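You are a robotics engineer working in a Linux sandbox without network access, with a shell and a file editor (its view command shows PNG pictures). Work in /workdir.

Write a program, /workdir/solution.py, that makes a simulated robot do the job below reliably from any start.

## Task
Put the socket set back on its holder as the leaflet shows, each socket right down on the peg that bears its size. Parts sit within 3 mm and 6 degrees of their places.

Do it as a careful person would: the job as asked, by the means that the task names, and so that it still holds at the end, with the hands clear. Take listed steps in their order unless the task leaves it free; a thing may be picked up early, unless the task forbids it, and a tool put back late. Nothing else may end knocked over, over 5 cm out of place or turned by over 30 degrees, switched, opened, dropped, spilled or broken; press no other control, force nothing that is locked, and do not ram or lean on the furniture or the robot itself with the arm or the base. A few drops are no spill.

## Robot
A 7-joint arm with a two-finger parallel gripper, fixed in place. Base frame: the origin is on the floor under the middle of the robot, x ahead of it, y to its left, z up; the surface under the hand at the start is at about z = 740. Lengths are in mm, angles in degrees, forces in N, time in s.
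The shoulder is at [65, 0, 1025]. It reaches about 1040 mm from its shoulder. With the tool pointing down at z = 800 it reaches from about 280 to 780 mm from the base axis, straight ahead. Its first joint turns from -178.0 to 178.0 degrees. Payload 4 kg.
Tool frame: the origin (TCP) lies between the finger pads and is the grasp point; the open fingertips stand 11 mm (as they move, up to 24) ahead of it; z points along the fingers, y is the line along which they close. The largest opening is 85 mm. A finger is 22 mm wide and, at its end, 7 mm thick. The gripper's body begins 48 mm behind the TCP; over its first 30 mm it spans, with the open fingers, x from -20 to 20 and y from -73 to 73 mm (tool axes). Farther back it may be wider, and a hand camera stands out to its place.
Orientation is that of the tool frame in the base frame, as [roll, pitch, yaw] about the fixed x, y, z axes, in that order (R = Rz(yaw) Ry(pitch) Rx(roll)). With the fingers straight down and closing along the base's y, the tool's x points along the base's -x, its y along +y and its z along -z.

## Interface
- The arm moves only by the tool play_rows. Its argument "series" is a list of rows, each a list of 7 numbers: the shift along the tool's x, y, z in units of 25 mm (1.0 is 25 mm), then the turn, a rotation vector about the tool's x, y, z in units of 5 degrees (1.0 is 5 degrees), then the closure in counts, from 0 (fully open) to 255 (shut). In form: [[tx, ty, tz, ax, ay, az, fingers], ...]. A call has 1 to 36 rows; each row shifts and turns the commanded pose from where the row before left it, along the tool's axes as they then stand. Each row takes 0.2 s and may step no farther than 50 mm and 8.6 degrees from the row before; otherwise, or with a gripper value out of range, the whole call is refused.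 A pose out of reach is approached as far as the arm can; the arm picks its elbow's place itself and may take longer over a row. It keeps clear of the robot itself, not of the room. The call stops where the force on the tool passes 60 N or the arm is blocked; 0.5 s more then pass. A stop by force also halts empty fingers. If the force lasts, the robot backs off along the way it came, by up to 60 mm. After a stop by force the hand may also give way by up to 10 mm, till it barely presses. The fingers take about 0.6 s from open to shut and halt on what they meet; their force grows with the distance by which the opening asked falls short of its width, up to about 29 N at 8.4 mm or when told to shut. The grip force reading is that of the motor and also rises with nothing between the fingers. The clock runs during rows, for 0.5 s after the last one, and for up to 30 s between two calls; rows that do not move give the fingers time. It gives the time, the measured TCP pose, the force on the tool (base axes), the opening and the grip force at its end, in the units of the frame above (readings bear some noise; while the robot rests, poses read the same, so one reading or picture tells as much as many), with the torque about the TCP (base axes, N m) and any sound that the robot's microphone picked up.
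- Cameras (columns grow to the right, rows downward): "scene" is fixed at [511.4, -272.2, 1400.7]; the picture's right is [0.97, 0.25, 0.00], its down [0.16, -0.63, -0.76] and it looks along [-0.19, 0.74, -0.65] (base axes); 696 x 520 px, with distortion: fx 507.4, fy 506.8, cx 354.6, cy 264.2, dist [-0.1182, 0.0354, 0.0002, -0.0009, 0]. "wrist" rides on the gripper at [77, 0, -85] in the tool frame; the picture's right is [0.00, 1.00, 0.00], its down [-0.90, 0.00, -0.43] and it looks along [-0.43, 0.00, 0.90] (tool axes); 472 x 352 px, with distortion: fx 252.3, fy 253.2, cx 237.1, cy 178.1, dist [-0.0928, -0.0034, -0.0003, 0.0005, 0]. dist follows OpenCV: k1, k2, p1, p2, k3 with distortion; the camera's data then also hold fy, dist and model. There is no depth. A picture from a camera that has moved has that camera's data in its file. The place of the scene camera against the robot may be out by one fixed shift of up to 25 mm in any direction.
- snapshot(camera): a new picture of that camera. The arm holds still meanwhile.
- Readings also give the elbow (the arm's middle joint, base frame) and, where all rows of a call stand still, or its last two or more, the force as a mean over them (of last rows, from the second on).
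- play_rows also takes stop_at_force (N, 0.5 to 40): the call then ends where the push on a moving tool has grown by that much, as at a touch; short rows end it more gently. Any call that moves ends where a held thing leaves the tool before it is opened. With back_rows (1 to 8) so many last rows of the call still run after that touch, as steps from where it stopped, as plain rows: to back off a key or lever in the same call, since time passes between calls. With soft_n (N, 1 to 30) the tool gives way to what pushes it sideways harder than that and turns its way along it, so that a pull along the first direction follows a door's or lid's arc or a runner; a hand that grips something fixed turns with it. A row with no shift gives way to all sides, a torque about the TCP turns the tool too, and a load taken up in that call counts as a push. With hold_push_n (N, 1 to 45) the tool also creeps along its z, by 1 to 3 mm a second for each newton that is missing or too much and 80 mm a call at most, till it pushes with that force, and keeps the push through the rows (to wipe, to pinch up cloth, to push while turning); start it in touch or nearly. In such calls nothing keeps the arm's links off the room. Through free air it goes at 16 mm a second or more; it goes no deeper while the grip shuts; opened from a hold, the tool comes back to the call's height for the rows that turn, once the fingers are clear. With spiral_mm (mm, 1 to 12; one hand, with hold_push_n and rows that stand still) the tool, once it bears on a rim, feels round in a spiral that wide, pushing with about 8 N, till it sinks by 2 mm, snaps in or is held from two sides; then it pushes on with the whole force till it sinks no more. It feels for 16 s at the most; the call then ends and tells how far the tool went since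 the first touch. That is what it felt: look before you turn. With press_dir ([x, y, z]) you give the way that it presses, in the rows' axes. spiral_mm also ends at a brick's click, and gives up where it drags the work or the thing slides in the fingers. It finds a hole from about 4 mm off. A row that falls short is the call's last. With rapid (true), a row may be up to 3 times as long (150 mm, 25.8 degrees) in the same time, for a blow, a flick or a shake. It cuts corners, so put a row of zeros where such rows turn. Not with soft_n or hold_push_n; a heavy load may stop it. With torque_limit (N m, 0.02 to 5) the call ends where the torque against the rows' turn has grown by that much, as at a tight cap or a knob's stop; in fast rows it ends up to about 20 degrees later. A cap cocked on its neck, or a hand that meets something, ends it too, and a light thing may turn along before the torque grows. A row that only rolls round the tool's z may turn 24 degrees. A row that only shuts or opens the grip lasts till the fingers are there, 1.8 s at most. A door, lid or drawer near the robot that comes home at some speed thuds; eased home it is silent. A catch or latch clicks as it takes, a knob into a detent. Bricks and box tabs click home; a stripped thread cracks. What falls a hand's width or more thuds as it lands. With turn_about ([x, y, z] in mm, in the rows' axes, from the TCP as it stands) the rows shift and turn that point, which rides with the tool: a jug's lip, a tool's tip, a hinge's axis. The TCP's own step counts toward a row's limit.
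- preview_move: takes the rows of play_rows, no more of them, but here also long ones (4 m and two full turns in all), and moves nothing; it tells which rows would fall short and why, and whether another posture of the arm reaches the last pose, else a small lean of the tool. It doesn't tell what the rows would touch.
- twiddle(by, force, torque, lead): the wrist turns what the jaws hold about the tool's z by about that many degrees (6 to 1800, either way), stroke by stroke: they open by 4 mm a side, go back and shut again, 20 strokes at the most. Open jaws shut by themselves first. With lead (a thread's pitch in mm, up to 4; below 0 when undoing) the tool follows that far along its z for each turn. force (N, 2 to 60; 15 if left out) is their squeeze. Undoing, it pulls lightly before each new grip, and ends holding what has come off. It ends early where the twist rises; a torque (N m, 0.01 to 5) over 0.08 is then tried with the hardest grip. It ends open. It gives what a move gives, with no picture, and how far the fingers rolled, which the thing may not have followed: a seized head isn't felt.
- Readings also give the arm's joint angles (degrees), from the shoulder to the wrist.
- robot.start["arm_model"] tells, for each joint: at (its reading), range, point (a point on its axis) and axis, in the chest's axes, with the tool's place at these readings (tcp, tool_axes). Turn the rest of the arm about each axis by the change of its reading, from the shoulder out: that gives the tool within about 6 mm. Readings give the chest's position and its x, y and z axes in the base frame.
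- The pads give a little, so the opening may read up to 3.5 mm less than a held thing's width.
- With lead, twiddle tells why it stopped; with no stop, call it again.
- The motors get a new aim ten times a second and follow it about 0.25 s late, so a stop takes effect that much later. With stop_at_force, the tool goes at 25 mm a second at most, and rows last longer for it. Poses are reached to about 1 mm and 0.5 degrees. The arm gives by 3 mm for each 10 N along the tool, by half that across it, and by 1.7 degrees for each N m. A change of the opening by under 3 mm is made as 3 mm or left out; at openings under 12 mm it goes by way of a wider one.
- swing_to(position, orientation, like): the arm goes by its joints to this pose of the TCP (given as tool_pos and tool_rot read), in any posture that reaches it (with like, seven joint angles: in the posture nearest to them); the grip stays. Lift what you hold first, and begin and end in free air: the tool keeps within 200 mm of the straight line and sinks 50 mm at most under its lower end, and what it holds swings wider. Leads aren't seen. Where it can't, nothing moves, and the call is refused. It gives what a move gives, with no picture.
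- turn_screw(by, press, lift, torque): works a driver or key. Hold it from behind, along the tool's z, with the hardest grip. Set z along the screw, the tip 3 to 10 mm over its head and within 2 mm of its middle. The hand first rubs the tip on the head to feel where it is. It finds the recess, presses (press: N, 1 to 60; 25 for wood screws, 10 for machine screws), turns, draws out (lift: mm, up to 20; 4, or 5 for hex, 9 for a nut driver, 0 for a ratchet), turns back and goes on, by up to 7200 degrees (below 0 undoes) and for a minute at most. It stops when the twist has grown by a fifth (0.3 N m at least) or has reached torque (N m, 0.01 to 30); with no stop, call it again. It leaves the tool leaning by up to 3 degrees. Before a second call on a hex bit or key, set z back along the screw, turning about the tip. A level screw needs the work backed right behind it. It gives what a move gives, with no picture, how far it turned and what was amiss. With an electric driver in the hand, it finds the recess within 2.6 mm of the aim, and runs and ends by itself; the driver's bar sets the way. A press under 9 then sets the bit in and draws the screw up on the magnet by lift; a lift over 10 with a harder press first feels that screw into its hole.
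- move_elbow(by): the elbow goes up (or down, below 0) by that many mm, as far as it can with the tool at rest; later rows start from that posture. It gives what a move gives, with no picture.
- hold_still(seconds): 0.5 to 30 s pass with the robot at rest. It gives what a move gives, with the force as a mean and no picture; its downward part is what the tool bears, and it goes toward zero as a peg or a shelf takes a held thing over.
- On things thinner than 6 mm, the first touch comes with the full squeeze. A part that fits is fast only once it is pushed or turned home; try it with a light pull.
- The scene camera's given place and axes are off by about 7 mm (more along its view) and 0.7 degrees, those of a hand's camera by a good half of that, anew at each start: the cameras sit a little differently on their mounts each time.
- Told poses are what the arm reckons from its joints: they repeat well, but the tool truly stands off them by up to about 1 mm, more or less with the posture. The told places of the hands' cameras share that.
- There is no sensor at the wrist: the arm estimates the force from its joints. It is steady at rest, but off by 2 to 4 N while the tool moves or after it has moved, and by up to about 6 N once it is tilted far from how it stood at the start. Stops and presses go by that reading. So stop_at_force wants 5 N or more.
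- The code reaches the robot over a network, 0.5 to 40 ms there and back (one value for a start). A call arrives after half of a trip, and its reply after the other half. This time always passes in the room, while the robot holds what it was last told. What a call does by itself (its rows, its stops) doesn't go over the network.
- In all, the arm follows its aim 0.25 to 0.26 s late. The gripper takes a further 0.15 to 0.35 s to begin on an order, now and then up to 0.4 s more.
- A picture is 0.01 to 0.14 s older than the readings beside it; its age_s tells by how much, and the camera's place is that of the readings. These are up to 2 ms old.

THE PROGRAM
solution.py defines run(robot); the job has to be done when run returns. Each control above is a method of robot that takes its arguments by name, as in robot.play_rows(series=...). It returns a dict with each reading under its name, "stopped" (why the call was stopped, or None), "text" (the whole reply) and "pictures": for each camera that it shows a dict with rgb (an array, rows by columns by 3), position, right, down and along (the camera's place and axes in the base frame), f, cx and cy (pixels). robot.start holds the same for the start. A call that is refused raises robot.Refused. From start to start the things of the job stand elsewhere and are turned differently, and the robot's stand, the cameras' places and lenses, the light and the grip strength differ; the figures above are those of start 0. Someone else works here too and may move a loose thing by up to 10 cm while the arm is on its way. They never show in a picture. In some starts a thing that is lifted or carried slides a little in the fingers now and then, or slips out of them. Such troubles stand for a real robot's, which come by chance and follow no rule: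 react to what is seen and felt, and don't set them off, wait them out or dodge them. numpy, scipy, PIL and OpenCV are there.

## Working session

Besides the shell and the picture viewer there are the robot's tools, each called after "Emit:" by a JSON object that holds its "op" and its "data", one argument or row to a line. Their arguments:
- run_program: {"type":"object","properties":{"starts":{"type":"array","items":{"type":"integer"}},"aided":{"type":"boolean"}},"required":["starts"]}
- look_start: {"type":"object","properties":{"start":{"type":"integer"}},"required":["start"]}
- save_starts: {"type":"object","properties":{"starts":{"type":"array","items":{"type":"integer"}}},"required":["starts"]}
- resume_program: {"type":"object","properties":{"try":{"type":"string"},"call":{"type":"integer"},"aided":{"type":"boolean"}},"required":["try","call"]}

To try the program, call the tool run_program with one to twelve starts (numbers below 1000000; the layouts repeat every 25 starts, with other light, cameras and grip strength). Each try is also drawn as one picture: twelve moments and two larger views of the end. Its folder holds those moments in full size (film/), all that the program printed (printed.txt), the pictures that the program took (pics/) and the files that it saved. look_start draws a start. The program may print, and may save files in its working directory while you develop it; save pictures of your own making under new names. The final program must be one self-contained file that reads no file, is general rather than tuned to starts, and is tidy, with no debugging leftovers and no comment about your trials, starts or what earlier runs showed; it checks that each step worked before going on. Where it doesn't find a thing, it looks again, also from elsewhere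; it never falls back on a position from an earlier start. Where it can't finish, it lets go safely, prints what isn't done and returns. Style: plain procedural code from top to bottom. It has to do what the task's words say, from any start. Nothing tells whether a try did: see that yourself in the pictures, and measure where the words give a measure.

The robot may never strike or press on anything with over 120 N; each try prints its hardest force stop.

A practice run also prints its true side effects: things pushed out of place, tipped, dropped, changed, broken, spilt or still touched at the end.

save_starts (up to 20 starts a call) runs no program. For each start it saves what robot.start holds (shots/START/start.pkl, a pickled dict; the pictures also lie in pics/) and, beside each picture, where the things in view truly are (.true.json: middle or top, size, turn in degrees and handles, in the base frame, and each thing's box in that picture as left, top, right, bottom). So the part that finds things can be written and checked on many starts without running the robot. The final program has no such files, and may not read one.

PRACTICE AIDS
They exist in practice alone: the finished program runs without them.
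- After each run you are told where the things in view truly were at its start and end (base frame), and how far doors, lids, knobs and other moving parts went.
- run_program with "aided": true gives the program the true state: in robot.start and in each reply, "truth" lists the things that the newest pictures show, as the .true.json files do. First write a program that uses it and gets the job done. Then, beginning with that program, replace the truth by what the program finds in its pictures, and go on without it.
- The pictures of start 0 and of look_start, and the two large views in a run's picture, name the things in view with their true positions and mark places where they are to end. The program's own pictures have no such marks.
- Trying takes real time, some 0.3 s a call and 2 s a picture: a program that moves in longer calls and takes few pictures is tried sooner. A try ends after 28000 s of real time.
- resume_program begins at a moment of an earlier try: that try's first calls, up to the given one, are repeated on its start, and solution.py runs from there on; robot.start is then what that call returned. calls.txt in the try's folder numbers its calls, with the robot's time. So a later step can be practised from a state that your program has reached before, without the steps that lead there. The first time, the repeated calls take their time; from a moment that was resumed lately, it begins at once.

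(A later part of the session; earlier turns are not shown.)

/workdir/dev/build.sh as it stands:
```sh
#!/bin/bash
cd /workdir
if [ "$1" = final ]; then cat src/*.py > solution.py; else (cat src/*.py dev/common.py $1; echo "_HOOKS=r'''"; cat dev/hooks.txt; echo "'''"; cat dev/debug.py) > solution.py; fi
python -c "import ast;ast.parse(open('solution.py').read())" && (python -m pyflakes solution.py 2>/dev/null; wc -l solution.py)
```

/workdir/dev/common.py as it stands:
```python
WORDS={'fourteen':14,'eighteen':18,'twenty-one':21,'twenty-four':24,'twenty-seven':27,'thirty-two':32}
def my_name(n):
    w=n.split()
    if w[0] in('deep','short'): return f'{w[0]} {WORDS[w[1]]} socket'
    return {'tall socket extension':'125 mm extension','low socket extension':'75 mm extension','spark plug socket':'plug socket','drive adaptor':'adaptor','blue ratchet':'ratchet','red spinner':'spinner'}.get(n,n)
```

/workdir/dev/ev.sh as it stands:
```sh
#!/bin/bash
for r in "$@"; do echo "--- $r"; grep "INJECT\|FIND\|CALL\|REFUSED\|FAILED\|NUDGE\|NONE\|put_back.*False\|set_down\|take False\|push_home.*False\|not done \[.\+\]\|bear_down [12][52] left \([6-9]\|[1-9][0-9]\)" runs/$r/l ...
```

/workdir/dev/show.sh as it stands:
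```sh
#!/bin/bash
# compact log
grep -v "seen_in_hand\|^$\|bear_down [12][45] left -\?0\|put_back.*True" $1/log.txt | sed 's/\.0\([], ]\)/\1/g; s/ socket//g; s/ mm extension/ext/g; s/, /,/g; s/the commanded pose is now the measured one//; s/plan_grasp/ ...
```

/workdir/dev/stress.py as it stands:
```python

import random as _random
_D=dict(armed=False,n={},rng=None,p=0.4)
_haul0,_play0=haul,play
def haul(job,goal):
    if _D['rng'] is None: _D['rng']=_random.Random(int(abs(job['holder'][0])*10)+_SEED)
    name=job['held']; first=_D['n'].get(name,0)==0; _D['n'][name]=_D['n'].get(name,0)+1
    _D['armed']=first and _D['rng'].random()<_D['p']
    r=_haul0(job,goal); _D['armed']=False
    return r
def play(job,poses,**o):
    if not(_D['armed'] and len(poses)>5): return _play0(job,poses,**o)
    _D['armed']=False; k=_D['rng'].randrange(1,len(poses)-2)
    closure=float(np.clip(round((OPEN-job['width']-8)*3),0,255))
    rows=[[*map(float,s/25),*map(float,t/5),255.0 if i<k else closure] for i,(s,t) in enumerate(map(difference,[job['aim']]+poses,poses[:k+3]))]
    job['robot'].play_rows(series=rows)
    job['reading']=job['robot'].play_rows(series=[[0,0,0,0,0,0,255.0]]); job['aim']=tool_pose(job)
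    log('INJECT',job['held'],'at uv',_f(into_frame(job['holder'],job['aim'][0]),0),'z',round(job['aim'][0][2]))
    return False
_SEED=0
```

```bash
cd /workdir && dev/show.sh runs/028_start18 150 | awk -F'[][|]' '($2>835 && $2<975) || ($2>1005 && $2<1215)'; grep -n "seen_in_hand" runs/028_*/log.txt | awk '{if ($3>2.2||$3<-2.2) print}' | cut -c1-130
```

```text
[840|1084] push_home short 21 True err [-0,-0,0] yaw 3 tilt 0
[858|1110] measure short 24 4 views [303,673,759] axis 0/90 err [0.5,-0.2,0] yaw -1 tilt 0
[862|1115] plan home NONE
[862|1115] plan stand tilt 0 q [25,0,81,-26] width 34 open 48 gap 3.9
[868|1139] take True opening 32.9 q [70,74,2,25,-2,81,-26]
[871|1150]   CALL play_rows 3 stopped in row 3: the force on the tool changed by as much as was asked; the commanded pose now lies on the row's line,a
[873|1152] bear_down 5 left 17.8 xy [0.5,0.2] tilt -0 held
[875|1155] set_down stand q [41,47,9,74,-8,60,-54]
[888|1176] measure short 24 4 views [517,345,759] axis 0/90 err [-0.4,0.1,0] yaw 1 tilt 0
[892|1179] plan home tilt 5 q [85,-1,42,6] width 34 open 48 gap 15.0
[897|1187] take True opening 33.6 q [36,49,-1,85,0,41,5]
[902|1198]   CALL play_rows 4 stopped in row 2: the force on the tool changed by as much as was asked; the commanded pose now lies on the row's line,a
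[905|1201] bear_down 5 left 20.1 xy [-0.2,-0.5] tilt 5 held
[907|1204] set_down stand q [51,46,21,79,-13,55,-52]
[919|1223] measure short 24 4 views [513,346,759] axis 0/90 err [-0.5,0.1,0] yaw 1 tilt 0
[923|1227] plan home tilt 5 q [84,-5,43,41] width 34 open 48 gap 15.0
[928|1235] take True opening 33.6 q [34,49,-2,84,-2,43,39]
[961|1266] push_home short 24 True err [0.3,-0.3,0] yaw 1 tilt 0
[972|1282] measure short 27 4 views [493,229,759] axis 0/90 err [-0.6,-0,0] yaw 0 tilt 0
[1012|1325] push_home short 27 True err [-0.1,0.1,0] yaw 1 tilt 0
[1025|1343] measure short 32 4 views [-100,608,759] axis 0/90 err [-0.3,-0.4,0] yaw 1 tilt 0
[1029|1348] plan home tilt 5 q [63,27,61,68] width 44 open 58 gap 15.7
[1035|1360] take True opening 42.7 q [89,62,-32,62,27,61,68]
[1040|1374]   CALL play_rows 15 stopped in row 5: the held thing left the tool;  [0.7,1.2,-0.1] at [418,364,809] open 6 []
[1040|1376] haul HAUL FAILED goal [40,37,0,107,8,34,-69] q [60,42,20,95,-14,43,-43]
[1099|1464]   FIND short 32 [414,337,759] axis 0/90 true ([411,340,765],-125,18)
[1099|1464] take_stock done
[1099|1464] carry CARRY FAILED uv [497,-325]
[1099|1464] set_down stand q [43,4,3,122,30,58,-106]
[1122|1508] measure short 32 6 views [413,336,759] axis 0/90 err [-2.5,4.1,6] yaw 29 tilt 18
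[1127|1515] plan home tilt 15 q [102,26,35,-101] width 44 open 58 gap 8.1
[1133|1532] take True opening 43.2 q [55,43,3,103,23,34,-98]
[1143|1544] bear_down 5 left -0.8 xy [-0.1,0.7] tilt 15 held
[1145|1546] set_down stand q [31,36,-8,106,29,29,-60]
[1158|1567] measure short 32 4 views [491,260,759] axis 0/90 err [-0.4,0.3,0] yaw 0 tilt 0
[1162|1570] plan home tilt 5 q [100,-0,32,3] width 44 open 58 gap 15.7
[1167|1578] take True opening 42.5 q [30,43,-0,100,0,32,3]
[1192|1602]   CALL play_rows 1 stopped in row 1: the held thing left the tool;  [-0.3,1.1,-0.6] at [404,412,814] open 28.3 []
[1195|1605] push_home short 32 True err [-0.2,0.2,0] yaw 0 tilt 0
[1207|1628] measure_lying ratchet off home [-147.4,-143.1] z 740 yaw -4.1
[1207|1628] measure ratchet 3 views [41,477,753] axis -49/0 
[1213|1637] plan home tilt 0 q [98,9,39,30] width 13.4 open 25.4 gap 6.4
runs/028_start18/log.txt:145:[900|1193] seen_in_hand 6.1 true-est [2.4, -17.5, -18.7] yaw 1 tilt 38
runs/028_start18/log.txt:173:[1039|1374] seen_in_hand 9.4 true-est [0.1, -0.0, -13.3] yaw 1 tilt 4
runs/028_start18/log.txt:183:[1134|1532] seen_in_hand -3.3 true-est [-3.5, 2.1, 6.0] yaw 27 tilt 21
```

```bash
cd /workdir; for r in runs/02[4-8]_*; do echo "$r $(stat -c '%y' $r/solution.py | cut -c9-19) $(stat -c '%y' $r/log.txt | cut -c9-19) $(stat -c '%y' $r/film.png | cut -c9-19) $(wc -l < $r/calls.txt) $(grep -c snapshot $r/calls.txt)"; done; df -h /workdir | tail -1; du -sh runs
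```

```text
runs/024_start1 02 04:13:26 02 04:38:39 01 00:00:00 1438 318
runs/024_start6 02 04:13:26 02 04:32:12 01 00:00:00 1130 238
runs/024_start7 02 04:13:25 02 04:32:50 01 00:00:00 1147 238
runs/024_start8 02 04:13:25 02 04:36:32 01 00:00:00 1342 300
runs/025_start1 02 04:55:41 02 05:20:08 01 00:00:00 1411 308
runs/026_start11 02 05:34:37 02 06:31:58 01 00:00:00 3241 886
runs/026_start13 02 05:34:37 02 06:23:15 01 00:00:00 2851 721
runs/026_start18 02 05:34:37 02 06:16:58 01 00:00:00 2411 542
runs/026_start2 02 05:34:37 02 06:07:13 01 00:00:00 2008 556
runs/027_start0 02 10:13:27 02 10:20:09 01 00:00:00 289 68
runs/027_start10 02 10:13:38 02 10:19:17 01 00:00:00 228 58
runs/027_start11 02 10:13:37 02 10:19:19 01 00:00:00 241 62
runs/027_start13 02 10:13:38 02 10:20:33 01 00:00:00 293 68
runs/027_start2 02 10:13:28 02 10:19:35 01 00:00:00 255 64
runs/027_start3 02 10:13:28 02 10:20:45 01 00:00:00 311 70
runs/027_start4 02 10:13:28 02 10:19:59 01 00:00:00 272 66
runs/027_start9 02 10:13:38 02 10:19:31 01 00:00:00 244 62
runs/028_start1 02 10:42:51 02 11:22:18 01 00:00:00 2093 529
runs/028_start18 02 10:43:00 02 11:08:09 01 00:00:00 1306 289
runs/028_start5 02 10:42:50 02 11:03:03 01 00:00:00 1053 207
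runs/028_start6 02 10:42:51 02 11:10:12 01 00:00:00 1442 332
runs/028_start7 02 10:43:01 02 11:04:59 01 00:00:00 1171 238
runs/028_start8 02 10:42:49 02 11:03:01 01 00:00:00 1040 207
/dev/vda        252G  7.7G   74G  10% /
4.2G	runs
```

```bash
cd /workdir && sed -i 's/poses\[:k+3\]/poses[:k+4]/' dev/stress.py && dev/build.sh dev/stress.py
```

```text
2004 solution.py
```

Emit:
{"op": "run_program", "data": {
  "starts": [12,14,15,16,17,19,20,24],
  "aided": true
}}

```text
start 12: the program ran to its end; ended at 4569 s after 3026 calls; force stops 0; side effects: none; picture: runs/029_start12/film.png
truly, at the start (base frame, mm): deep fourteen socket middle [708.0, 157.0, 773.0], turned -151.0 degrees; short fourteen socket middle [823.0, 286.0, 759.0], turned -35.0 degrees; deep eighteen socket middle [186.0, 296.0, 773.0], turned -119.0 degrees; short eighteen socket middle [721.0, 310.0, 759.0], turned -135.0 degrees; deep twenty-one socket middle [757.0, 418.0, 773.0], turned -74.0 degrees; short twenty-one socket middle [545.0, 200.0, 759.0], turned -121.0 degrees; deep twenty-four socket middle [128.0, 595.0, 773.0], turned -20.0 degrees; short twenty-four socket middle [332.0, 639.0, 759.0], turned -137.0 degrees; deep twenty-seven socket middle [262.0, 579.0, 773.0], turned 60.0 degrees; short twenty-seven socket middle [609.0, 60.0, 759.0], turned -64.0 degrees; deep thirty-two socket middle [550.0, 6.0, 773.0], turned 20.0 degrees; short thirty-two socket middle [66.0, 521.0, 759.0], turned -1.0 degrees; tall socket extension middle [327.0, 524.0, 803.0], turned -102.0 degrees; low socket extension middle [677.0, 366.0, 778.0], turned 161.0 degrees; spark plug socket middle [253.0, 692.0, 772.0], turned -56.0 degrees; drive adaptor middle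 [123.0, 466.0, 760.0], turned 52.0 degrees
truly, at the end (base frame, mm): deep fourteen socket middle [433.0, 472.0, 785.0], turned -43.0 degrees; short fourteen socket middle [386.0, 426.0, 771.0], turned 46.0 degrees; deep eighteen socket middle [459.0, 446.0, 785.0], turned 135.0 degrees; short eighteen socket middle [412.0, 400.0, 771.0], turned -45.0 degrees; deep twenty-one socket middle [487.0, 418.0, 785.0], turned -46.0 degrees; short twenty-one socket middle [441.0, 371.0, 771.0], turned -42.0 degrees; deep twenty-four socket middle [519.0, 386.0, 785.0], turned -135.0 degrees; short twenty-four socket middle [472.0, 340.0, 771.0], turned 136.0 degrees; deep twenty-seven socket middle [553.0, 352.0, 785.0], turned -43.0 degrees; short twenty-seven socket middle [506.0, 305.0, 771.0], turned 134.0 degrees; deep thirty-two socket middle [591.0, 314.0, 785.0], turned 135.0 degrees; short thirty-two socket middle [545.0, 268.0, 771.0], turned -134.0 degrees; tall socket extension middle [382.0, 523.0, 815.0], turned -46.0 degrees; low socket extension middle [408.0, 497.0, 790.0], turned -134.0 degrees; spark plug socket middle [335.0, 477.0, 784.0], turned -136.0 degrees; drive adaptor middle [361.0, 451.0, 772.0], turned -46.0 degrees
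The socket set is back on its holder.

start 14: the program ran to its end; ended at 2702 s after 1735 calls; force stops 0; side effects: none; picture: runs/029_start14/film.png
truly, at the start (base frame, mm): deep fourteen socket middle [405.0, -185.0, 773.0], turned 147.0 degrees; short fourteen socket middle [612.0, -299.0, 759.0], turned -128.0 degrees; deep eighteen socket middle [346.0, 301.0, 773.0], turned -118.0 degrees; short eighteen socket middle [551.0, -142.0, 759.0], turned 49.0 degrees; deep twenty-one socket middle [564.0, -203.0, 773.0], turned -116.0 degrees; short twenty-one socket middle [314.0, -168.0, 759.0], turned -77.0 degrees; deep twenty-four socket middle [416.0, 334.0, 773.0], turned 95.0 degrees; short twenty-four socket middle [636.0, 269.0, 759.0], turned 170.0 degrees; deep twenty-seven socket middle [491.0, 301.0, 773.0], turned -94.0 degrees; short twenty-seven socket middle [464.0, -264.0, 759.0], turned -150.0 degrees; deep thirty-two socket middle [327.0, -307.0, 773.0], turned 89.0 degrees; short thirty-two socket middle [316.0, 383.0, 759.0], turned -35.0 degrees; tall socket extension middle [508.0, 236.0, 803.0], turned -92.0 degrees; low socket extension middle [340.0, -109.0, 778.0], turned -150.0 degrees; spark plug socket middle [606.0, 331.0, 772.0], turned 10.0 degrees; drive adaptor middle [644.0, 171.0, 760.0], turned 7.0 degrees
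truly, at the end (base frame, mm): deep fourteen socket middle [590.0, 128.0, 785.0], turned -90.0 degrees; short fourteen socket middle [524.0, 128.0, 771.0], turned 0.0 degrees; deep eighteen socket middle [590.0, 91.0, 785.0], turned -90.0 degrees; short eighteen socket middle [524.0, 91.0, 771.0], turned -180.0 degrees; deep twenty-one socket middle [590.0, 51.0, 785.0], turned -87.0 degrees; short twenty-one socket middle [524.0, 51.0, 771.0], turned -1.0 degrees; deep twenty-four socket middle [590.0, 6.0, 785.0], turned -91.0 degrees; short twenty-four socket middle [524.0, 6.0, 771.0], turned -179.0 degrees; deep twenty-seven socket middle [590.0, -42.0, 785.0], turned -87.0 degrees; short twenty-seven socket middle [524.0, -42.0, 771.0], turned 1.0 degrees; deep thirty-two socket middle [590.0, -96.0, 785.0], turned -89.0 degrees; short thirty-two socket middle [524.0, -96.0, 771.0], turned 0.0 degrees; tall socket extension middle [590.0, 200.0, 815.0], turned -88.0 degrees; low socket extension middle [590.0, 163.0, 790.0], turned 178.0 degrees; spark plug socket middle [524.0, 200.0, 784.0], turned 93.0 degrees; drive adaptor middle [524.0, 163.0, 772.0], turned -89.0 degrees
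The socket set is back on its holder.

start 15: the program ran to its end; ended at 3046 s after 1980 calls; force stops 0; side effects: none; picture: runs/029_start15/film.png
truly, at the start (base frame, mm): deep fourteen socket middle [383.0, -144.0, 773.0], turned 168.0 degrees; short fourteen socket middle [599.0, -66.0, 759.0], turned -1.0 degrees; deep eighteen socket middle [325.0, 435.0, 773.0], turned 84.0 degrees; short eighteen socket middle [535.0, -87.0, 759.0], turned 86.0 degrees; deep twenty-one socket middle [587.0, 3.0, 773.0], turned -29.0 degrees; short twenty-one socket middle [453.0, 1.0, 759.0], turned 95.0 degrees; deep twenty-four socket middle [393.0, 492.0, 773.0], turned -24.0 degrees; short twenty-four socket middle [624.0, 418.0, 759.0], turned 73.0 degrees; deep twenty-seven socket middle [507.0, 434.0, 773.0], turned -105.0 degrees; short twenty-seven socket middle [380.0, -44.0, 759.0], turned -50.0 degrees; deep thirty-two socket middle [286.0, -81.0, 773.0], turned 116.0 degrees; short thirty-two socket middle [328.0, 602.0, 759.0], turned 119.0 degrees; tall socket extension middle [325.0, 371.0, 803.0], turned -130.0 degrees; low socket extension middle [636.0, -134.0, 778.0], turned -122.0 degrees; spark plug socket middle [519.0, 595.0, 772.0], turned 147.0 degrees; drive adaptor middle [525.0, 511.0, 760.0], turned 88.0 degrees
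truly, at the end (base frame, mm): deep fourteen socket middle [590.0, 278.0, 785.0], turned -90.0 degrees; short fourteen socket middle [524.0, 278.0, 771.0], turned 1.0 degrees; deep eighteen socket middle [590.0, 241.0, 785.0], turned -90.0 degrees; short eighteen socket middle [524.0, 241.0, 771.0], turned -179.0 degrees; deep twenty-one socket middle [590.0, 201.0, 785.0], turned 91.0 degrees; short twenty-one socket middle [524.0, 201.0, 771.0], turned 90.0 degrees; deep twenty-four socket middle [590.0, 157.0, 785.0], turned -90.0 degrees; short twenty-four socket middle [524.0, 156.0, 771.0], turned 2.0 degrees; deep twenty-seven socket middle [590.0, 108.0, 785.0], turned -87.0 degrees; short twenty-seven socket middle [524.0, 108.0, 771.0], turned 0.0 degrees; deep thirty-two socket middle [590.0, 54.0, 785.0], turned 89.0 degrees; short thirty-two socket middle [524.0, 54.0, 771.0], turned 0.0 degrees; tall socket extension middle [590.0, 350.0, 815.0], turned -1.0 degrees; low socket extension middle [590.0, 313.0, 790.0], turned -89.0 degrees; spark plug socket middle [524.0, 350.0, 784.0], turned 178.0 degrees; drive adaptor middle [524.0, 313.0, 772.0], turned -90.0 degrees
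The socket set is back on its holder.

start 16: the program ran to its end; ended at 5963 s after 3623 calls; force stops 0; side effects: set short on the floor; picture: runs/029_start16/film.png
truly, at the start (base frame, mm): deep fourteen socket middle [415.0, -137.0, 773.0], turned 55.0 degrees; short fourteen socket middle [670.0, -217.0, 759.0], turned 114.0 degrees; deep eighteen socket middle [296.0, 346.0, 773.0], turned -159.0 degrees; short eighteen socket middle [533.0, -140.0, 759.0], turned 85.0 degrees; deep twenty-one socket middle [611.0, -130.0, 773.0], turned 163.0 degrees; short twenty-one socket middle [483.0, -106.0, 759.0], turned -123.0 degrees; deep twenty-four socket middle [369.0, 494.0, 773.0], turned 35.0 degrees; short twenty-four socket middle [574.0, 376.0, 759.0], turned 74.0 degrees; deep twenty-seven socket middle [490.0, 367.0, 773.0], turned 78.0 degrees; short twenty-seven socket middle [374.0, -230.0, 759.0], turned -10.0 degrees; deep thirty-two socket middle [324.0, -131.0, 773.0], turned -103.0 degrees; short thirty-two socket middle [343.0, 423.0, 759.0], turned -115.0 degrees; tall socket extension middle [356.0, 307.0, 803.0], turned -98.0 degrees; low socket extension middle [547.0, -206.0, 778.0], turned -99.0 degrees; spark plug socket middle [488.0, 442.0, 772.0], turned 58.0 degrees; drive adaptor middle [673.0, 355.0, 760.0], turned 159.0 degrees
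truly, at the end (base frame, mm): deep fourteen socket middle [590.0, 178.0, 785.0], turned 91.0 degrees; short fourteen socket middle [524.0, 178.0, 771.0], turned -180.0 degrees; deep eighteen socket middle [590.0, 142.0, 785.0], turned -89.0 degrees; short eighteen socket middle [524.0, 141.0, 771.0], turned 90.0 degrees; deep twenty-one socket middle [590.0, 101.0, 785.0], turned -89.0 degrees; short twenty-one socket middle [524.0, 101.0, 771.0], turned 179.0 degrees; deep twenty-four socket middle [590.0, 57.0, 785.0], turned -89.0 degrees; short twenty-four socket middle [524.0, 56.0, 771.0], turned 91.0 degrees; deep twenty-seven socket middle [590.0, 8.0, 785.0], turned -90.0 degrees; deep thirty-two socket middle [590.0, -46.0, 785.0], turned -89.0 degrees; short thirty-two socket middle [524.0, -46.0, 771.0], turned -178.0 degrees; tall socket extension middle [590.0, 250.0, 815.0], turned -89.0 degrees; low socket extension middle [590.0, 213.0, 790.0], turned -91.0 degrees; spark plug socket middle [525.0, 251.0, 784.0], turned 2.0 degrees; drive adaptor middle [524.0, 213.0, 772.0], turned 90.0 degrees; blue ratchet middle [459.0, 111.0, 770.0], turned -90.0 degrees
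Not done: short 27 socket

start 17: the program ran to its end; ended at 2434 s after 1681 calls; force stops 0; side effects: none; picture: runs/029_start17/film.png
truly, at the start (base frame, mm): deep fourteen socket middle [630.0, 182.0, 773.0], turned 20.0 degrees; short fourteen socket middle [629.0, 300.0, 759.0], turned 100.0 degrees; deep eighteen socket middle [140.0, 530.0, 773.0], turned 160.0 degrees; short eighteen socket middle [584.0, 280.0, 759.0], turned -51.0 degrees; deep twenty-one socket middle [674.0, 351.0, 773.0], turned 24.0 degrees; short twenty-one socket middle [409.0, 225.0, 759.0], turned 91.0 degrees; deep twenty-four socket middle [194.0, 591.0, 773.0], turned -106.0 degrees; short twenty-four socket middle [328.0, 644.0, 759.0], turned -20.0 degrees; deep twenty-seven socket middle [289.0, 576.0, 773.0], turned -77.0 degrees; short twenty-seven socket middle [466.0, 151.0, 759.0], turned 153.0 degrees; deep thirty-two socket middle [526.0, 99.0, 773.0], turned 110.0 degrees; short thirty-two socket middle [24.0, 590.0, 759.0], turned -102.0 degrees; tall socket extension middle [229.0, 519.0, 803.0], turned -80.0 degrees; low socket extension middle [551.0, 167.0, 778.0], turned 107.0 degrees; spark plug socket middle [150.0, 631.0, 772.0], turned 34.0 degrees; drive adaptor middle [244.0, 631.0, 760.0], turned -40.0 degrees
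truly, at the end (base frame, mm): deep fourteen socket middle [433.0, 543.0, 785.0], turned 135.0 degrees; short fourteen socket middle [386.0, 497.0, 771.0], turned -134.0 degrees; deep eighteen socket middle [459.0, 517.0, 785.0], turned 136.0 degrees; short eighteen socket middle [412.0, 470.0, 771.0], turned -45.0 degrees; deep twenty-one socket middle [488.0, 489.0, 785.0], turned 134.0 degrees; short twenty-one socket middle [441.0, 442.0, 771.0], turned 48.0 degrees; deep twenty-four socket middle [519.0, 457.0, 785.0], turned 135.0 degrees; short twenty-four socket middle [472.0, 410.0, 771.0], turned -47.0 degrees; deep twenty-seven socket middle [553.0, 423.0, 785.0], turned 135.0 degrees; short twenty-seven socket middle [507.0, 376.0, 771.0], turned -134.0 degrees; deep thirty-two socket middle [591.0, 385.0, 785.0], turned -43.0 degrees; short thirty-two socket middle [544.0, 338.0, 771.0], turned -134.0 degrees; tall socket extension middle [382.0, 594.0, 815.0], turned -45.0 degrees; low socket extension middle [408.0, 568.0, 790.0], turned 46.0 degrees; spark plug socket middle [335.0, 548.0, 784.0], turned 46.0 degrees; drive adaptor middle [361.0, 521.0, 772.0], turned -134.0 degrees
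The socket set is back on its holder.

start 19: the program ran to its end; ended at 5478 s after 3411 calls; force stops 0; side effects: set short on the floor; picture: runs/029_start19/film.png
truly, at the start (base frame, mm): deep fourteen socket middle [646.0, 299.0, 773.0], turned 175.0 degrees; short fourteen socket middle [750.0, 396.0, 759.0], turned 11.0 degrees; deep eighteen socket middle [71.0, 407.0, 773.0], turned -26.0 degrees; short eighteen socket middle [531.0, 331.0, 759.0], turned -11.0 degrees; deep twenty-one socket middle [532.0, 452.0, 773.0], turned 118.0 degrees; short twenty-one socket middle [462.0, 236.0, 759.0], turned -162.0 degrees; deep twenty-four socket middle [7.0, 504.0, 773.0], turned 139.0 degrees; short twenty-four socket middle [293.0, 708.0, 759.0], turned 106.0 degrees; deep twenty-seven socket middle [206.0, 618.0, 773.0], turned -174.0 degrees; short twenty-seven socket middle [540.0, 163.0, 759.0], turned 11.0 degrees; deep thirty-two socket middle [372.0, 154.0, 773.0], turned -7.0 degrees; short thirty-two socket middle [76.0, 587.0, 759.0], turned -60.0 degrees; tall socket extension middle [189.0, 536.0, 803.0], turned -69.0 degrees; low socket extension middle [338.0, 251.0, 778.0], turned -103.0 degrees; spark plug socket middle [79.0, 728.0, 772.0], turned 42.0 degrees; drive adaptor middle [267.0, 647.0, 760.0], turned -174.0 degrees
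truly, at the end (base frame, mm): deep fourteen socket middle [362.0, 543.0, 785.0], turned -44.0 degrees; short fourteen socket middle [315.0, 497.0, 771.0], turned 133.0 degrees; deep eighteen socket middle [388.0, 517.0, 785.0], turned 44.0 degrees; short eighteen socket middle [341.0, 471.0, 771.0], turned -45.0 degrees; deep twenty-one socket middle [417.0, 489.0, 785.0], turned -136.0 degrees; short twenty-one socket middle [370.0, 442.0, 771.0], turned -132.0 degrees; deep twenty-four socket middle [448.0, 457.0, 785.0], turned -44.0 degrees; short twenty-four socket middle [401.0, 410.0, 771.0], turned 137.0 degrees; deep twenty-seven socket middle [482.0, 423.0, 785.0], turned 136.0 degrees; deep thirty-two socket middle [520.0, 385.0, 785.0], turned -45.0 degrees; short thirty-two socket middle [474.0, 338.0, 771.0], turned -133.0 degrees; tall socket extension middle [311.0, 594.0, 815.0], turned 46.0 degrees; low socket extension middle [337.0, 568.0, 790.0], turned -44.0 degrees; spark plug socket middle [264.0, 548.0, 784.0], turned 45.0 degrees; drive adaptor middle [290.0, 521.0, 772.0], turned -137.0 degrees; blue ratchet middle [316.0, 403.0, 770.0], turned -45.0 degrees
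Not done: short 27 socket

start 20: the program ran to its end; ended at 2486 s after 1649 calls; force stops 0; side effects: none; picture: runs/029_start20/film.png
truly, at the start (base frame, mm): deep fourteen socket middle [430.0, -99.0, 773.0], turned -93.0 degrees; short fourteen socket middle [578.0, -150.0, 759.0], turned 176.0 degrees; deep eighteen socket middle [378.0, 201.0, 773.0], turned -162.0 degrees; short eighteen socket middle [529.0, -51.0, 759.0], turned 5.0 degrees; deep twenty-one socket middle [609.0, -81.0, 773.0], turned -2.0 degrees; short twenty-one socket middle [377.0, -3.0, 759.0], turned 27.0 degrees; deep twenty-four socket middle [443.0, 502.0, 773.0], turned -89.0 degrees; short twenty-four socket middle [657.0, 403.0, 759.0], turned -107.0 degrees; deep twenty-seven socket middle [509.0, 369.0, 773.0], turned -43.0 degrees; short twenty-seven socket middle [464.0, -165.0, 759.0], turned 163.0 degrees; deep thirty-two socket middle [378.0, -187.0, 773.0], turned 149.0 degrees; short thirty-two socket middle [371.0, 492.0, 759.0], turned 3.0 degrees; tall socket extension middle [448.0, 337.0, 803.0], turned -149.0 degrees; low socket extension middle [520.0, -199.0, 778.0], turned -155.0 degrees; spark plug socket middle [502.0, 429.0, 772.0], turned -57.0 degrees; drive adaptor middle [599.0, 465.0, 760.0], turned -114.0 degrees
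truly, at the end (base frame, mm): deep fourteen socket middle [590.0, 228.0, 785.0], turned 91.0 degrees; short fourteen socket middle [524.0, 228.0, 771.0], turned -88.0 degrees; deep eighteen socket middle [590.0, 191.0, 785.0], turned -87.0 degrees; short eighteen socket middle [524.0, 191.0, 771.0], turned 179.0 degrees; deep twenty-one socket middle [590.0, 151.0, 785.0], turned 91.0 degrees; short twenty-one socket middle [524.0, 151.0, 771.0], turned -90.0 degrees; deep twenty-four socket middle [590.0, 106.0, 785.0], turned -91.0 degrees; short twenty-four socket middle [524.0, 106.0, 771.0], turned -89.0 degrees; deep twenty-seven socket middle [590.0, 58.0, 785.0], turned -90.0 degrees; short twenty-seven socket middle [524.0, 58.0, 771.0], turned -178.0 degrees; deep thirty-two socket middle [590.0, 4.0, 785.0], turned -178.0 degrees; short thirty-two socket middle [524.0, 4.0, 771.0], turned 0.0 degrees; tall socket extension middle [590.0, 300.0, 815.0], turned -179.0 degrees; low socket extension middle [590.0, 263.0, 790.0], turned 177.0 degrees; spark plug socket middle [524.0, 300.0, 784.0], turned 0.0 degrees; drive adaptor middle [524.0, 263.0, 772.0], turned -1.0 degrees
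The socket set is back on its holder.

start 24: the program ran to its end; ended at 5391 s after 3865 calls; force stops 0; side effects: none; picture: runs/029_start24/film.png
truly, at the start (base frame, mm): deep fourteen socket middle [722.0, 306.0, 773.0], turned -153.0 degrees; short fourteen socket middle [642.0, 383.0, 759.0], turned 81.0 degrees; deep eighteen socket middle [106.0, 472.0, 773.0], turned 15.0 degrees; short eighteen socket middle [566.0, 333.0, 759.0], turned 144.0 degrees; deep twenty-one socket middle [604.0, 278.0, 773.0], turned 130.0 degrees; short twenty-one socket middle [557.0, 188.0, 759.0], turned 24.0 degrees; deep twenty-four socket middle [112.0, 682.0, 773.0], turned 102.0 degrees; short twenty-four socket middle [398.0, 648.0, 759.0], turned -127.0 degrees; deep twenty-seven socket middle [288.0, 632.0, 773.0], turned 17.0 degrees; short twenty-seven socket middle [637.0, 159.0, 759.0], turned -94.0 degrees; deep thirty-two socket middle [523.0, 68.0, 773.0], turned -122.0 degrees; short thirty-two socket middle [71.0, 541.0, 759.0], turned -161.0 degrees; tall socket extension middle [184.0, 448.0, 803.0], turned -57.0 degrees; low socket extension middle [527.0, 260.0, 778.0], turned -143.0 degrees; spark plug socket middle [185.0, 582.0, 772.0], turned 26.0 degrees; drive adaptor middle [341.0, 836.0, 760.0], turned 147.0 degrees
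truly, at the end (base frame, mm): deep fourteen socket middle [398.0, 579.0, 785.0], turned -45.0 degrees; short fourteen socket middle [351.0, 532.0, 771.0], turned 134.0 degrees; deep eighteen socket middle [424.0, 553.0, 785.0], turned -135.0 degrees; short eighteen socket middle [377.0, 506.0, 771.0], turned 135.0 degrees; deep twenty-one socket middle [452.0, 524.0, 785.0], turned 137.0 degrees; short twenty-one socket middle [406.0, 477.0, 771.0], turned -46.0 degrees; deep twenty-four socket middle [484.0, 492.0, 785.0], turned 136.0 degrees; short twenty-four socket middle [437.0, 446.0, 771.0], turned -134.0 degrees; deep twenty-seven socket middle [518.0, 458.0, 785.0], turned 136.0 degrees; short twenty-seven socket middle [471.0, 412.0, 771.0], turned -45.0 degrees; deep thirty-two socket middle [556.0, 420.0, 785.0], turned -43.0 degrees; short thirty-two socket middle [509.0, 374.0, 771.0], turned -133.0 degrees; tall socket extension middle [347.0, 629.0, 815.0], turned 46.0 degrees; low socket extension middle [373.0, 604.0, 790.0], turned -135.0 degrees; spark plug socket middle [300.0, 583.0, 784.0], turned 47.0 degrees; drive adaptor middle [326.0, 557.0, 772.0], turned 46.0 degrees
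The socket set is back on its holder.
```

```bash
cd /workdir; python dev/drops.py $(cd runs; ls -d 029_*) 2>&1 | awk '{print}' | sed 's/^029 //; s/  */ /g; s/\. / /g; s/\.\]/]/g' | cut -c1-100 > /tmp/d; wc -l < /tmp/d; grep -c "tilt 0" /tmp/d; awk '{for(i=1;i<=NF;i++) if($i ~ /mm$/ && $i+0>110) print}' /tmp/d; for r in 16 19; do echo "-- $r"; grep -n "short 27" runs/029_start$r/log.txt | grep -m1 -n "measure" >/dev/null; W=130 dev/ev.sh 029_start$r | grep -A7 -m1 "INJECT short 27\|FIND short 27" ; done
```

```text
67
27
12 inj deep 21 s dt 5 uv [242 77] low 20 -> 141mm z755 tilt 90 uv [348 170]
12 inj deep 32 s dt 7 uv [398 -50] low 18 -> 504mm z762 tilt 90 uv [-105 -88]
12 REAL short 24 dt 7 uv [ 41 -156] low 35 PLATE -> 149mm z757 tilt 90 uv [-59 -45]
15 inj short 14 dt 6 uv [242 -85] low 31 PLATE -> 230mm z751 tilt 90 uv [418 64]
16 inj short 18 dt 7 uv [197 -94] low 31 PLATE -> 242mm z753 tilt 90 uv [419 3]
16 inj short 27 dt 6 uv [ 365 -128] low 20 -> 1557mm z19 tilt 90 uv [1922 -126]
16 REAL short 27 dt 7 uv [299 -89] low 30 PLATE -> 1623mm z19 tilt 90 uv [1922 -126]
19 inj short 14 dt 8 uv [310 -93] low 31 PLATE -> 154mm z762 tilt 90 uv [ 201 -201]
19 REAL short 14 dt 9 uv [169 -81] low 31 PLATE -> 124mm z762 tilt 90 uv [ 201 -201]
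19 inj short 27 dt 7 uv [300 -77] low 31 PLATE -> 3432mm z19 tilt 90 uv [ 2470 -2736]
20 inj 75 mm ext dt 4 uv [423 -48] low 19 -> 386mm z790 tilt 0 uv [ 37 -66]
24 inj deep 32 s dt 5 uv [ 446 -249] low 19 -> 223mm z762 tilt 90 uv [389 -34]
24 inj short 21 dt 6 uv [284 -94] low 32 PLATE -> 249mm z767 tilt 90 uv [ 50 -181]
24 REAL short 21 dt 7 uv [170 -67] low 36 PLATE -> 165mm z767 tilt 90 uv [ 50 -181]
-- 16
[2274|3536] INJECT short 27 at uv [365,-128] z 797
[2276|3537]   CALL  17  10: LEFT;  [-0.7,-0.2,1.7] at [502,-48,807] open 0 []
[2277|3539]   CALL hold_still 0 None [-0.6,-0.6,1.5] at [502,-49,807] open 0 ['heard: thud,thud,thud,thud']
[2278|3543]   CALL  1 None [-0.5,-0.6,1.5] at [502,-49,807] open 85 ['heard: thud']
[2345|3659]   FIND short 27 NONE true ([464,-1671,19],-1,90)
[2345|3659] carry CARRY FAILED uv [468,-316]
[2399|3760]   FIND short 27 NONE true ([464,-1671,19],-1,90)
[2453|3857]   FIND short 27 NONE true ([464,-1671,19],-1,90)
-- 19
[1755|2709] INJECT short 27 at uv [300,-77] z 808
[1756|2709]   CALL hold_still 0 None [-0.2,-1.2,0.1] at [469,329,808] open 0 ['heard: thud,thud']
[1768|2726]   REFUSED 
[1813|2796]   FIND short 27 NONE true ([119,-3086,19],73,90)
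[1813|2796] carry CARRY FAILED uv [497,-344]
[1816|2810]   REFUSED 
[1865|2894]   FIND short 27 NONE true ([119,-3086,19],73,90)
[1913|2980]   FIND short 27 NONE true ([119,-3086,19],73,90)
```

```bash
cd /workdir && ls && ls src dev && wc -l src/*.py && cat dev/build.sh && cat dev/ev.sh
```

```text
cache
dev
pics
runs
shots
solution.py
src
start0
dev:
H.pkl
bench_find.py
brief.sh
build.sh
collect.py
collect_lying.py
common.py
debug.py
drops.py
droptest.py
ed.py
ev.sh
fit_holder.py
foc.py
geo.py
hooks.txt
lib.py
mc.py
mc2.py
mc3.py
mv.py
resume.py
show.sh
stress.py
t_holder.py

src:
00_head.py
10_geometry.py
20_pictures.py
30_holder.py
35_shapes.py
36_find.py
40_room.py
50_motion.py
55_look.py
60_grasp.py
70_place.py
90_run.py
   73 src/00_head.py
  122 src/10_geometry.py
   87 src/20_pictures.py
  111 src/30_holder.py
  155 src/35_shapes.py
  308 src/36_find.py
  117 src/40_room.py
  270 src/50_motion.py
  220 src/55_look.py
  288 src/60_grasp.py
   77 src/70_place.py
   75 src/90_run.py
 1903 total
#!/bin/bash
cd /workdir
if [ "$1" = final ]; then cat src/*.py > solution.py; else (cat src/*.py dev/common.py $1; echo "_HOOKS=r'''"; cat dev/hooks.txt; echo "'''"; cat dev/debug.py) > solution.py; fi
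python -c "import ast;ast.parse(open('solution.py').read())" && (python -m pyflakes solution.py 2>/dev/null; wc -l solution.py)
#!/bin/bash
for r in "$@"; do echo "--- $r"; grep "INJECT\|FIND\|CALL\|REFUSED\|FAILED\|NUDGE\|NONE\|put_back.*False\|set_down\|take False\|push_home.*False\|not done \[.\+\]\|bear_down [12][52] left \([6-9]\|[1-9][0-9]\)" runs/$r/log.txt | grep -v "haul HAUL\|left the tool.* 8[0-9][0-9]\.0\] open [1-9]" | sed 's/\.0\([], ]\)/\1/g; s/ socket//g; s/ mm extension/ext/g; s/, /,/g; s/the commanded pose is now the measured one//; s/the force on the tool changed by as much as was asked.*tool got/TOUCH/; s/stopped in row//; s/the held thing left the tool/LEFT/; s/play_rows//; s/swing_to it found no way there.*//' | cut -c1-${W:-110}; done
```

```bash
cd /workdir && cat src/90_run.py src/70_place.py
```

```text
# ---------------------------------------------------------------- the job

def purposes(name, pose):
    """What may be done next with a thing, best first."""
    if name in TOOLS:
        return "home", "lie"
    if stands(name, pose):
        return ("home", "stand") if pose[1][2, 2] > 0 else ("lie",)
    return "stand", "lie"


def sits_right(job, name):
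    """Tells whether a thing that has just been measured is in its place; a part on its peg is pressed to make sure."""
    pose, goal = job["places"][name], home(job, name)
    off = pose[0] - goal[0]
    if name in TOOLS:
        return np.linalg.norm(off) < 2.4 and np.trace(pose[1].T @ goal[1]) > 2.997
    if pose[1][2, 2] < 0.9 or np.hypot(*off[:2]) > 2.5 or off[2] > 6.5:
        return False
    job["places"][name] = goal
    if push_home(job, name):
        return True
    job["places"][name] = pose
    return False


def put_back(job, name):
    """Brings a thing to its place, by way of a free spot where it has to be turned up or taken anew."""
    for _ in range(16):
        if not inspect(job, name):
            return False
        if sits_right(job, name):
            return True
        plans = ((purpose, plan_grasp(job, name, purpose)) for purpose in purposes(name, job["places"][name]))
        purpose, plan = next(((purpose, plan) for purpose, plan in plans if plan), (None, None))
        if plan is None and not nudge(job, name):
            return False
        if plan is None or not take(job, name, *plan):
            continue
        if purpose == "home":
            if name in TOOLS:
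                put_in_cradle(job, name)
            elif put_on_peg(job, name):
                return True
            purpose = "lie" if name in TOOLS else "stand"
        if job["held"]:
            set_down(job, purpose)
    return False


def check_holder(job):
    """Looks over the holder, and counts what no longer shows in its place as not done."""
    views = [view_from_above(job, place, 300)
             for place in ((30, -150), (30, 0), (150, 0), (270, 0), (270, -150), (150, -110))]
    job["done"] = {name for name in job["done"] if still_there(job, views, name)}


def run(robot):
    job = dict(robot=robot, reading=robot.start, opening=OPEN, mount=np.zeros(6), places={}, clutter=[], done=set(),
               held=None, tried=[], scans=0, bar=FOUND)
    job["aim"] = tool_pose(job)
    if survey(job):
        for _ in range(3):
            for name in ORDER:
                if name not in job["done"] and put_back(job, name):
                    job["done"].add(name)
            check_holder(job)
            if len(job["done"]) == len(ORDER):
                print("The socket set is back on its holder.")
                return
    else:
        print("The holder could not be found.")
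    print("Not done:", ", ".join(name for name in ORDER if name not in job["done"]))


# ---------------------------------------------------------------- setting things down

def set_down(job, purpose):
    """Stands or lays the held thing on a free spot of the bench, or else puts it back where it was taken."""
    name = job["held"]
    places = (best_goal(job, name, job["grip"], job["width"], purpose, job["spots"])[1],
              composed(job["tried"][-1], job["grip"]))
    goal = next((place for place in places if place is not None and job["held"] and carry(job, place, 20)), None)
    if not job["held"]:
        return
    tool = raised(job["aim"], TABLE - job["aim"][0][2]) if goal is None else composed(goal, inverse(job["grip"]))
    move(job, raised(tool, 5), step=5, stop_at_force=7)
    bear_down(job, tool, 5, beyond=12)
    if kept(job):
        let_go(job, job["width"] + 14)
        if goal is None:
            take_stock(job, tool[0])
        else:
            job["places"][name] = goal


def push_home(job, name):
    """Presses a part right down on its peg with the fingertips. Tells whether its top then is as low as it should."""
    opening, tool = press_opening(job, name), press_pose(job, name, top_of(name, job["places"][name]))
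    high = np.inf
    if tool is not None and travel(job, raised(tool, 22), opening) and move(job, raised(tool, 8), step=8):
        for force, steer in ((24, 0.6), (32, 0.0), (40, 0.0)):
            high = bear_down(job, tool, force, steer=steer, beyond=4)
            if high < 0.7:
                break
    back_off(job, 40)
    return -3.5 < high < 1.2


def put_on_peg(job, name):
    """Works the held part onto its peg and pushes it home. Tells whether it sits right.

    The square in a socket can lie in three ways under its hexagon, so the other two are tried when it won't go on.
    """
    seen = seen_in_hand(job)
    for turn, force in ((0, 15), (60, 15), (60, 15), (60, 22)) if is_socket(name) else ((0, 15), (0, 22)):
        job["grip"] = composed(job["grip"], (0 * UP, rot_z(turn)))
        _, goal = best_goal(job, name, job["grip"], job["width"], "home")
        if goal is None:
            continue
        if not carry(job, goal, PEG_HEIGHT + 8) or abs(seen_in_hand(job) - seen) > 2.5:
            return False
        tool = composed(goal, inverse(job["grip"]))
        move(job, raised(tool, PEG_HEIGHT + 2), step=6)
        left = bear_down(job, tool, force, goal[0])
        if not kept(job):
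            return False
        if left < 6:
            job["places"][name] = goal
            let_go(job, job["width"] + 7)
            return push_home(job, name)
        back_off(job, PEG_HEIGHT + 8 - left)
    return False


def put_in_cradle(job, name):
    """Lays the held tool in its cradle, feeling to and fro where an end catches, and lets go once it is down."""
    goal = home(job, name)
    if not carry(job, goal, CRADLE_HEIGHT + 16):
        return
    for shift in (0, 1.3, -1.3, 2.6, -2.6):
        tool = composed((goal[0] + shift * long_axis(name, goal), goal[1]), inverse(job["grip"]))
        move(job, raised(tool, CRADLE_HEIGHT + 2), step=8)
        left = bear_down(job, tool, 8)
        if not kept(job):
            return
        if left < 3:
            job["places"][name] = goal
            let_go(job, job["width"] + 7)
            return
```

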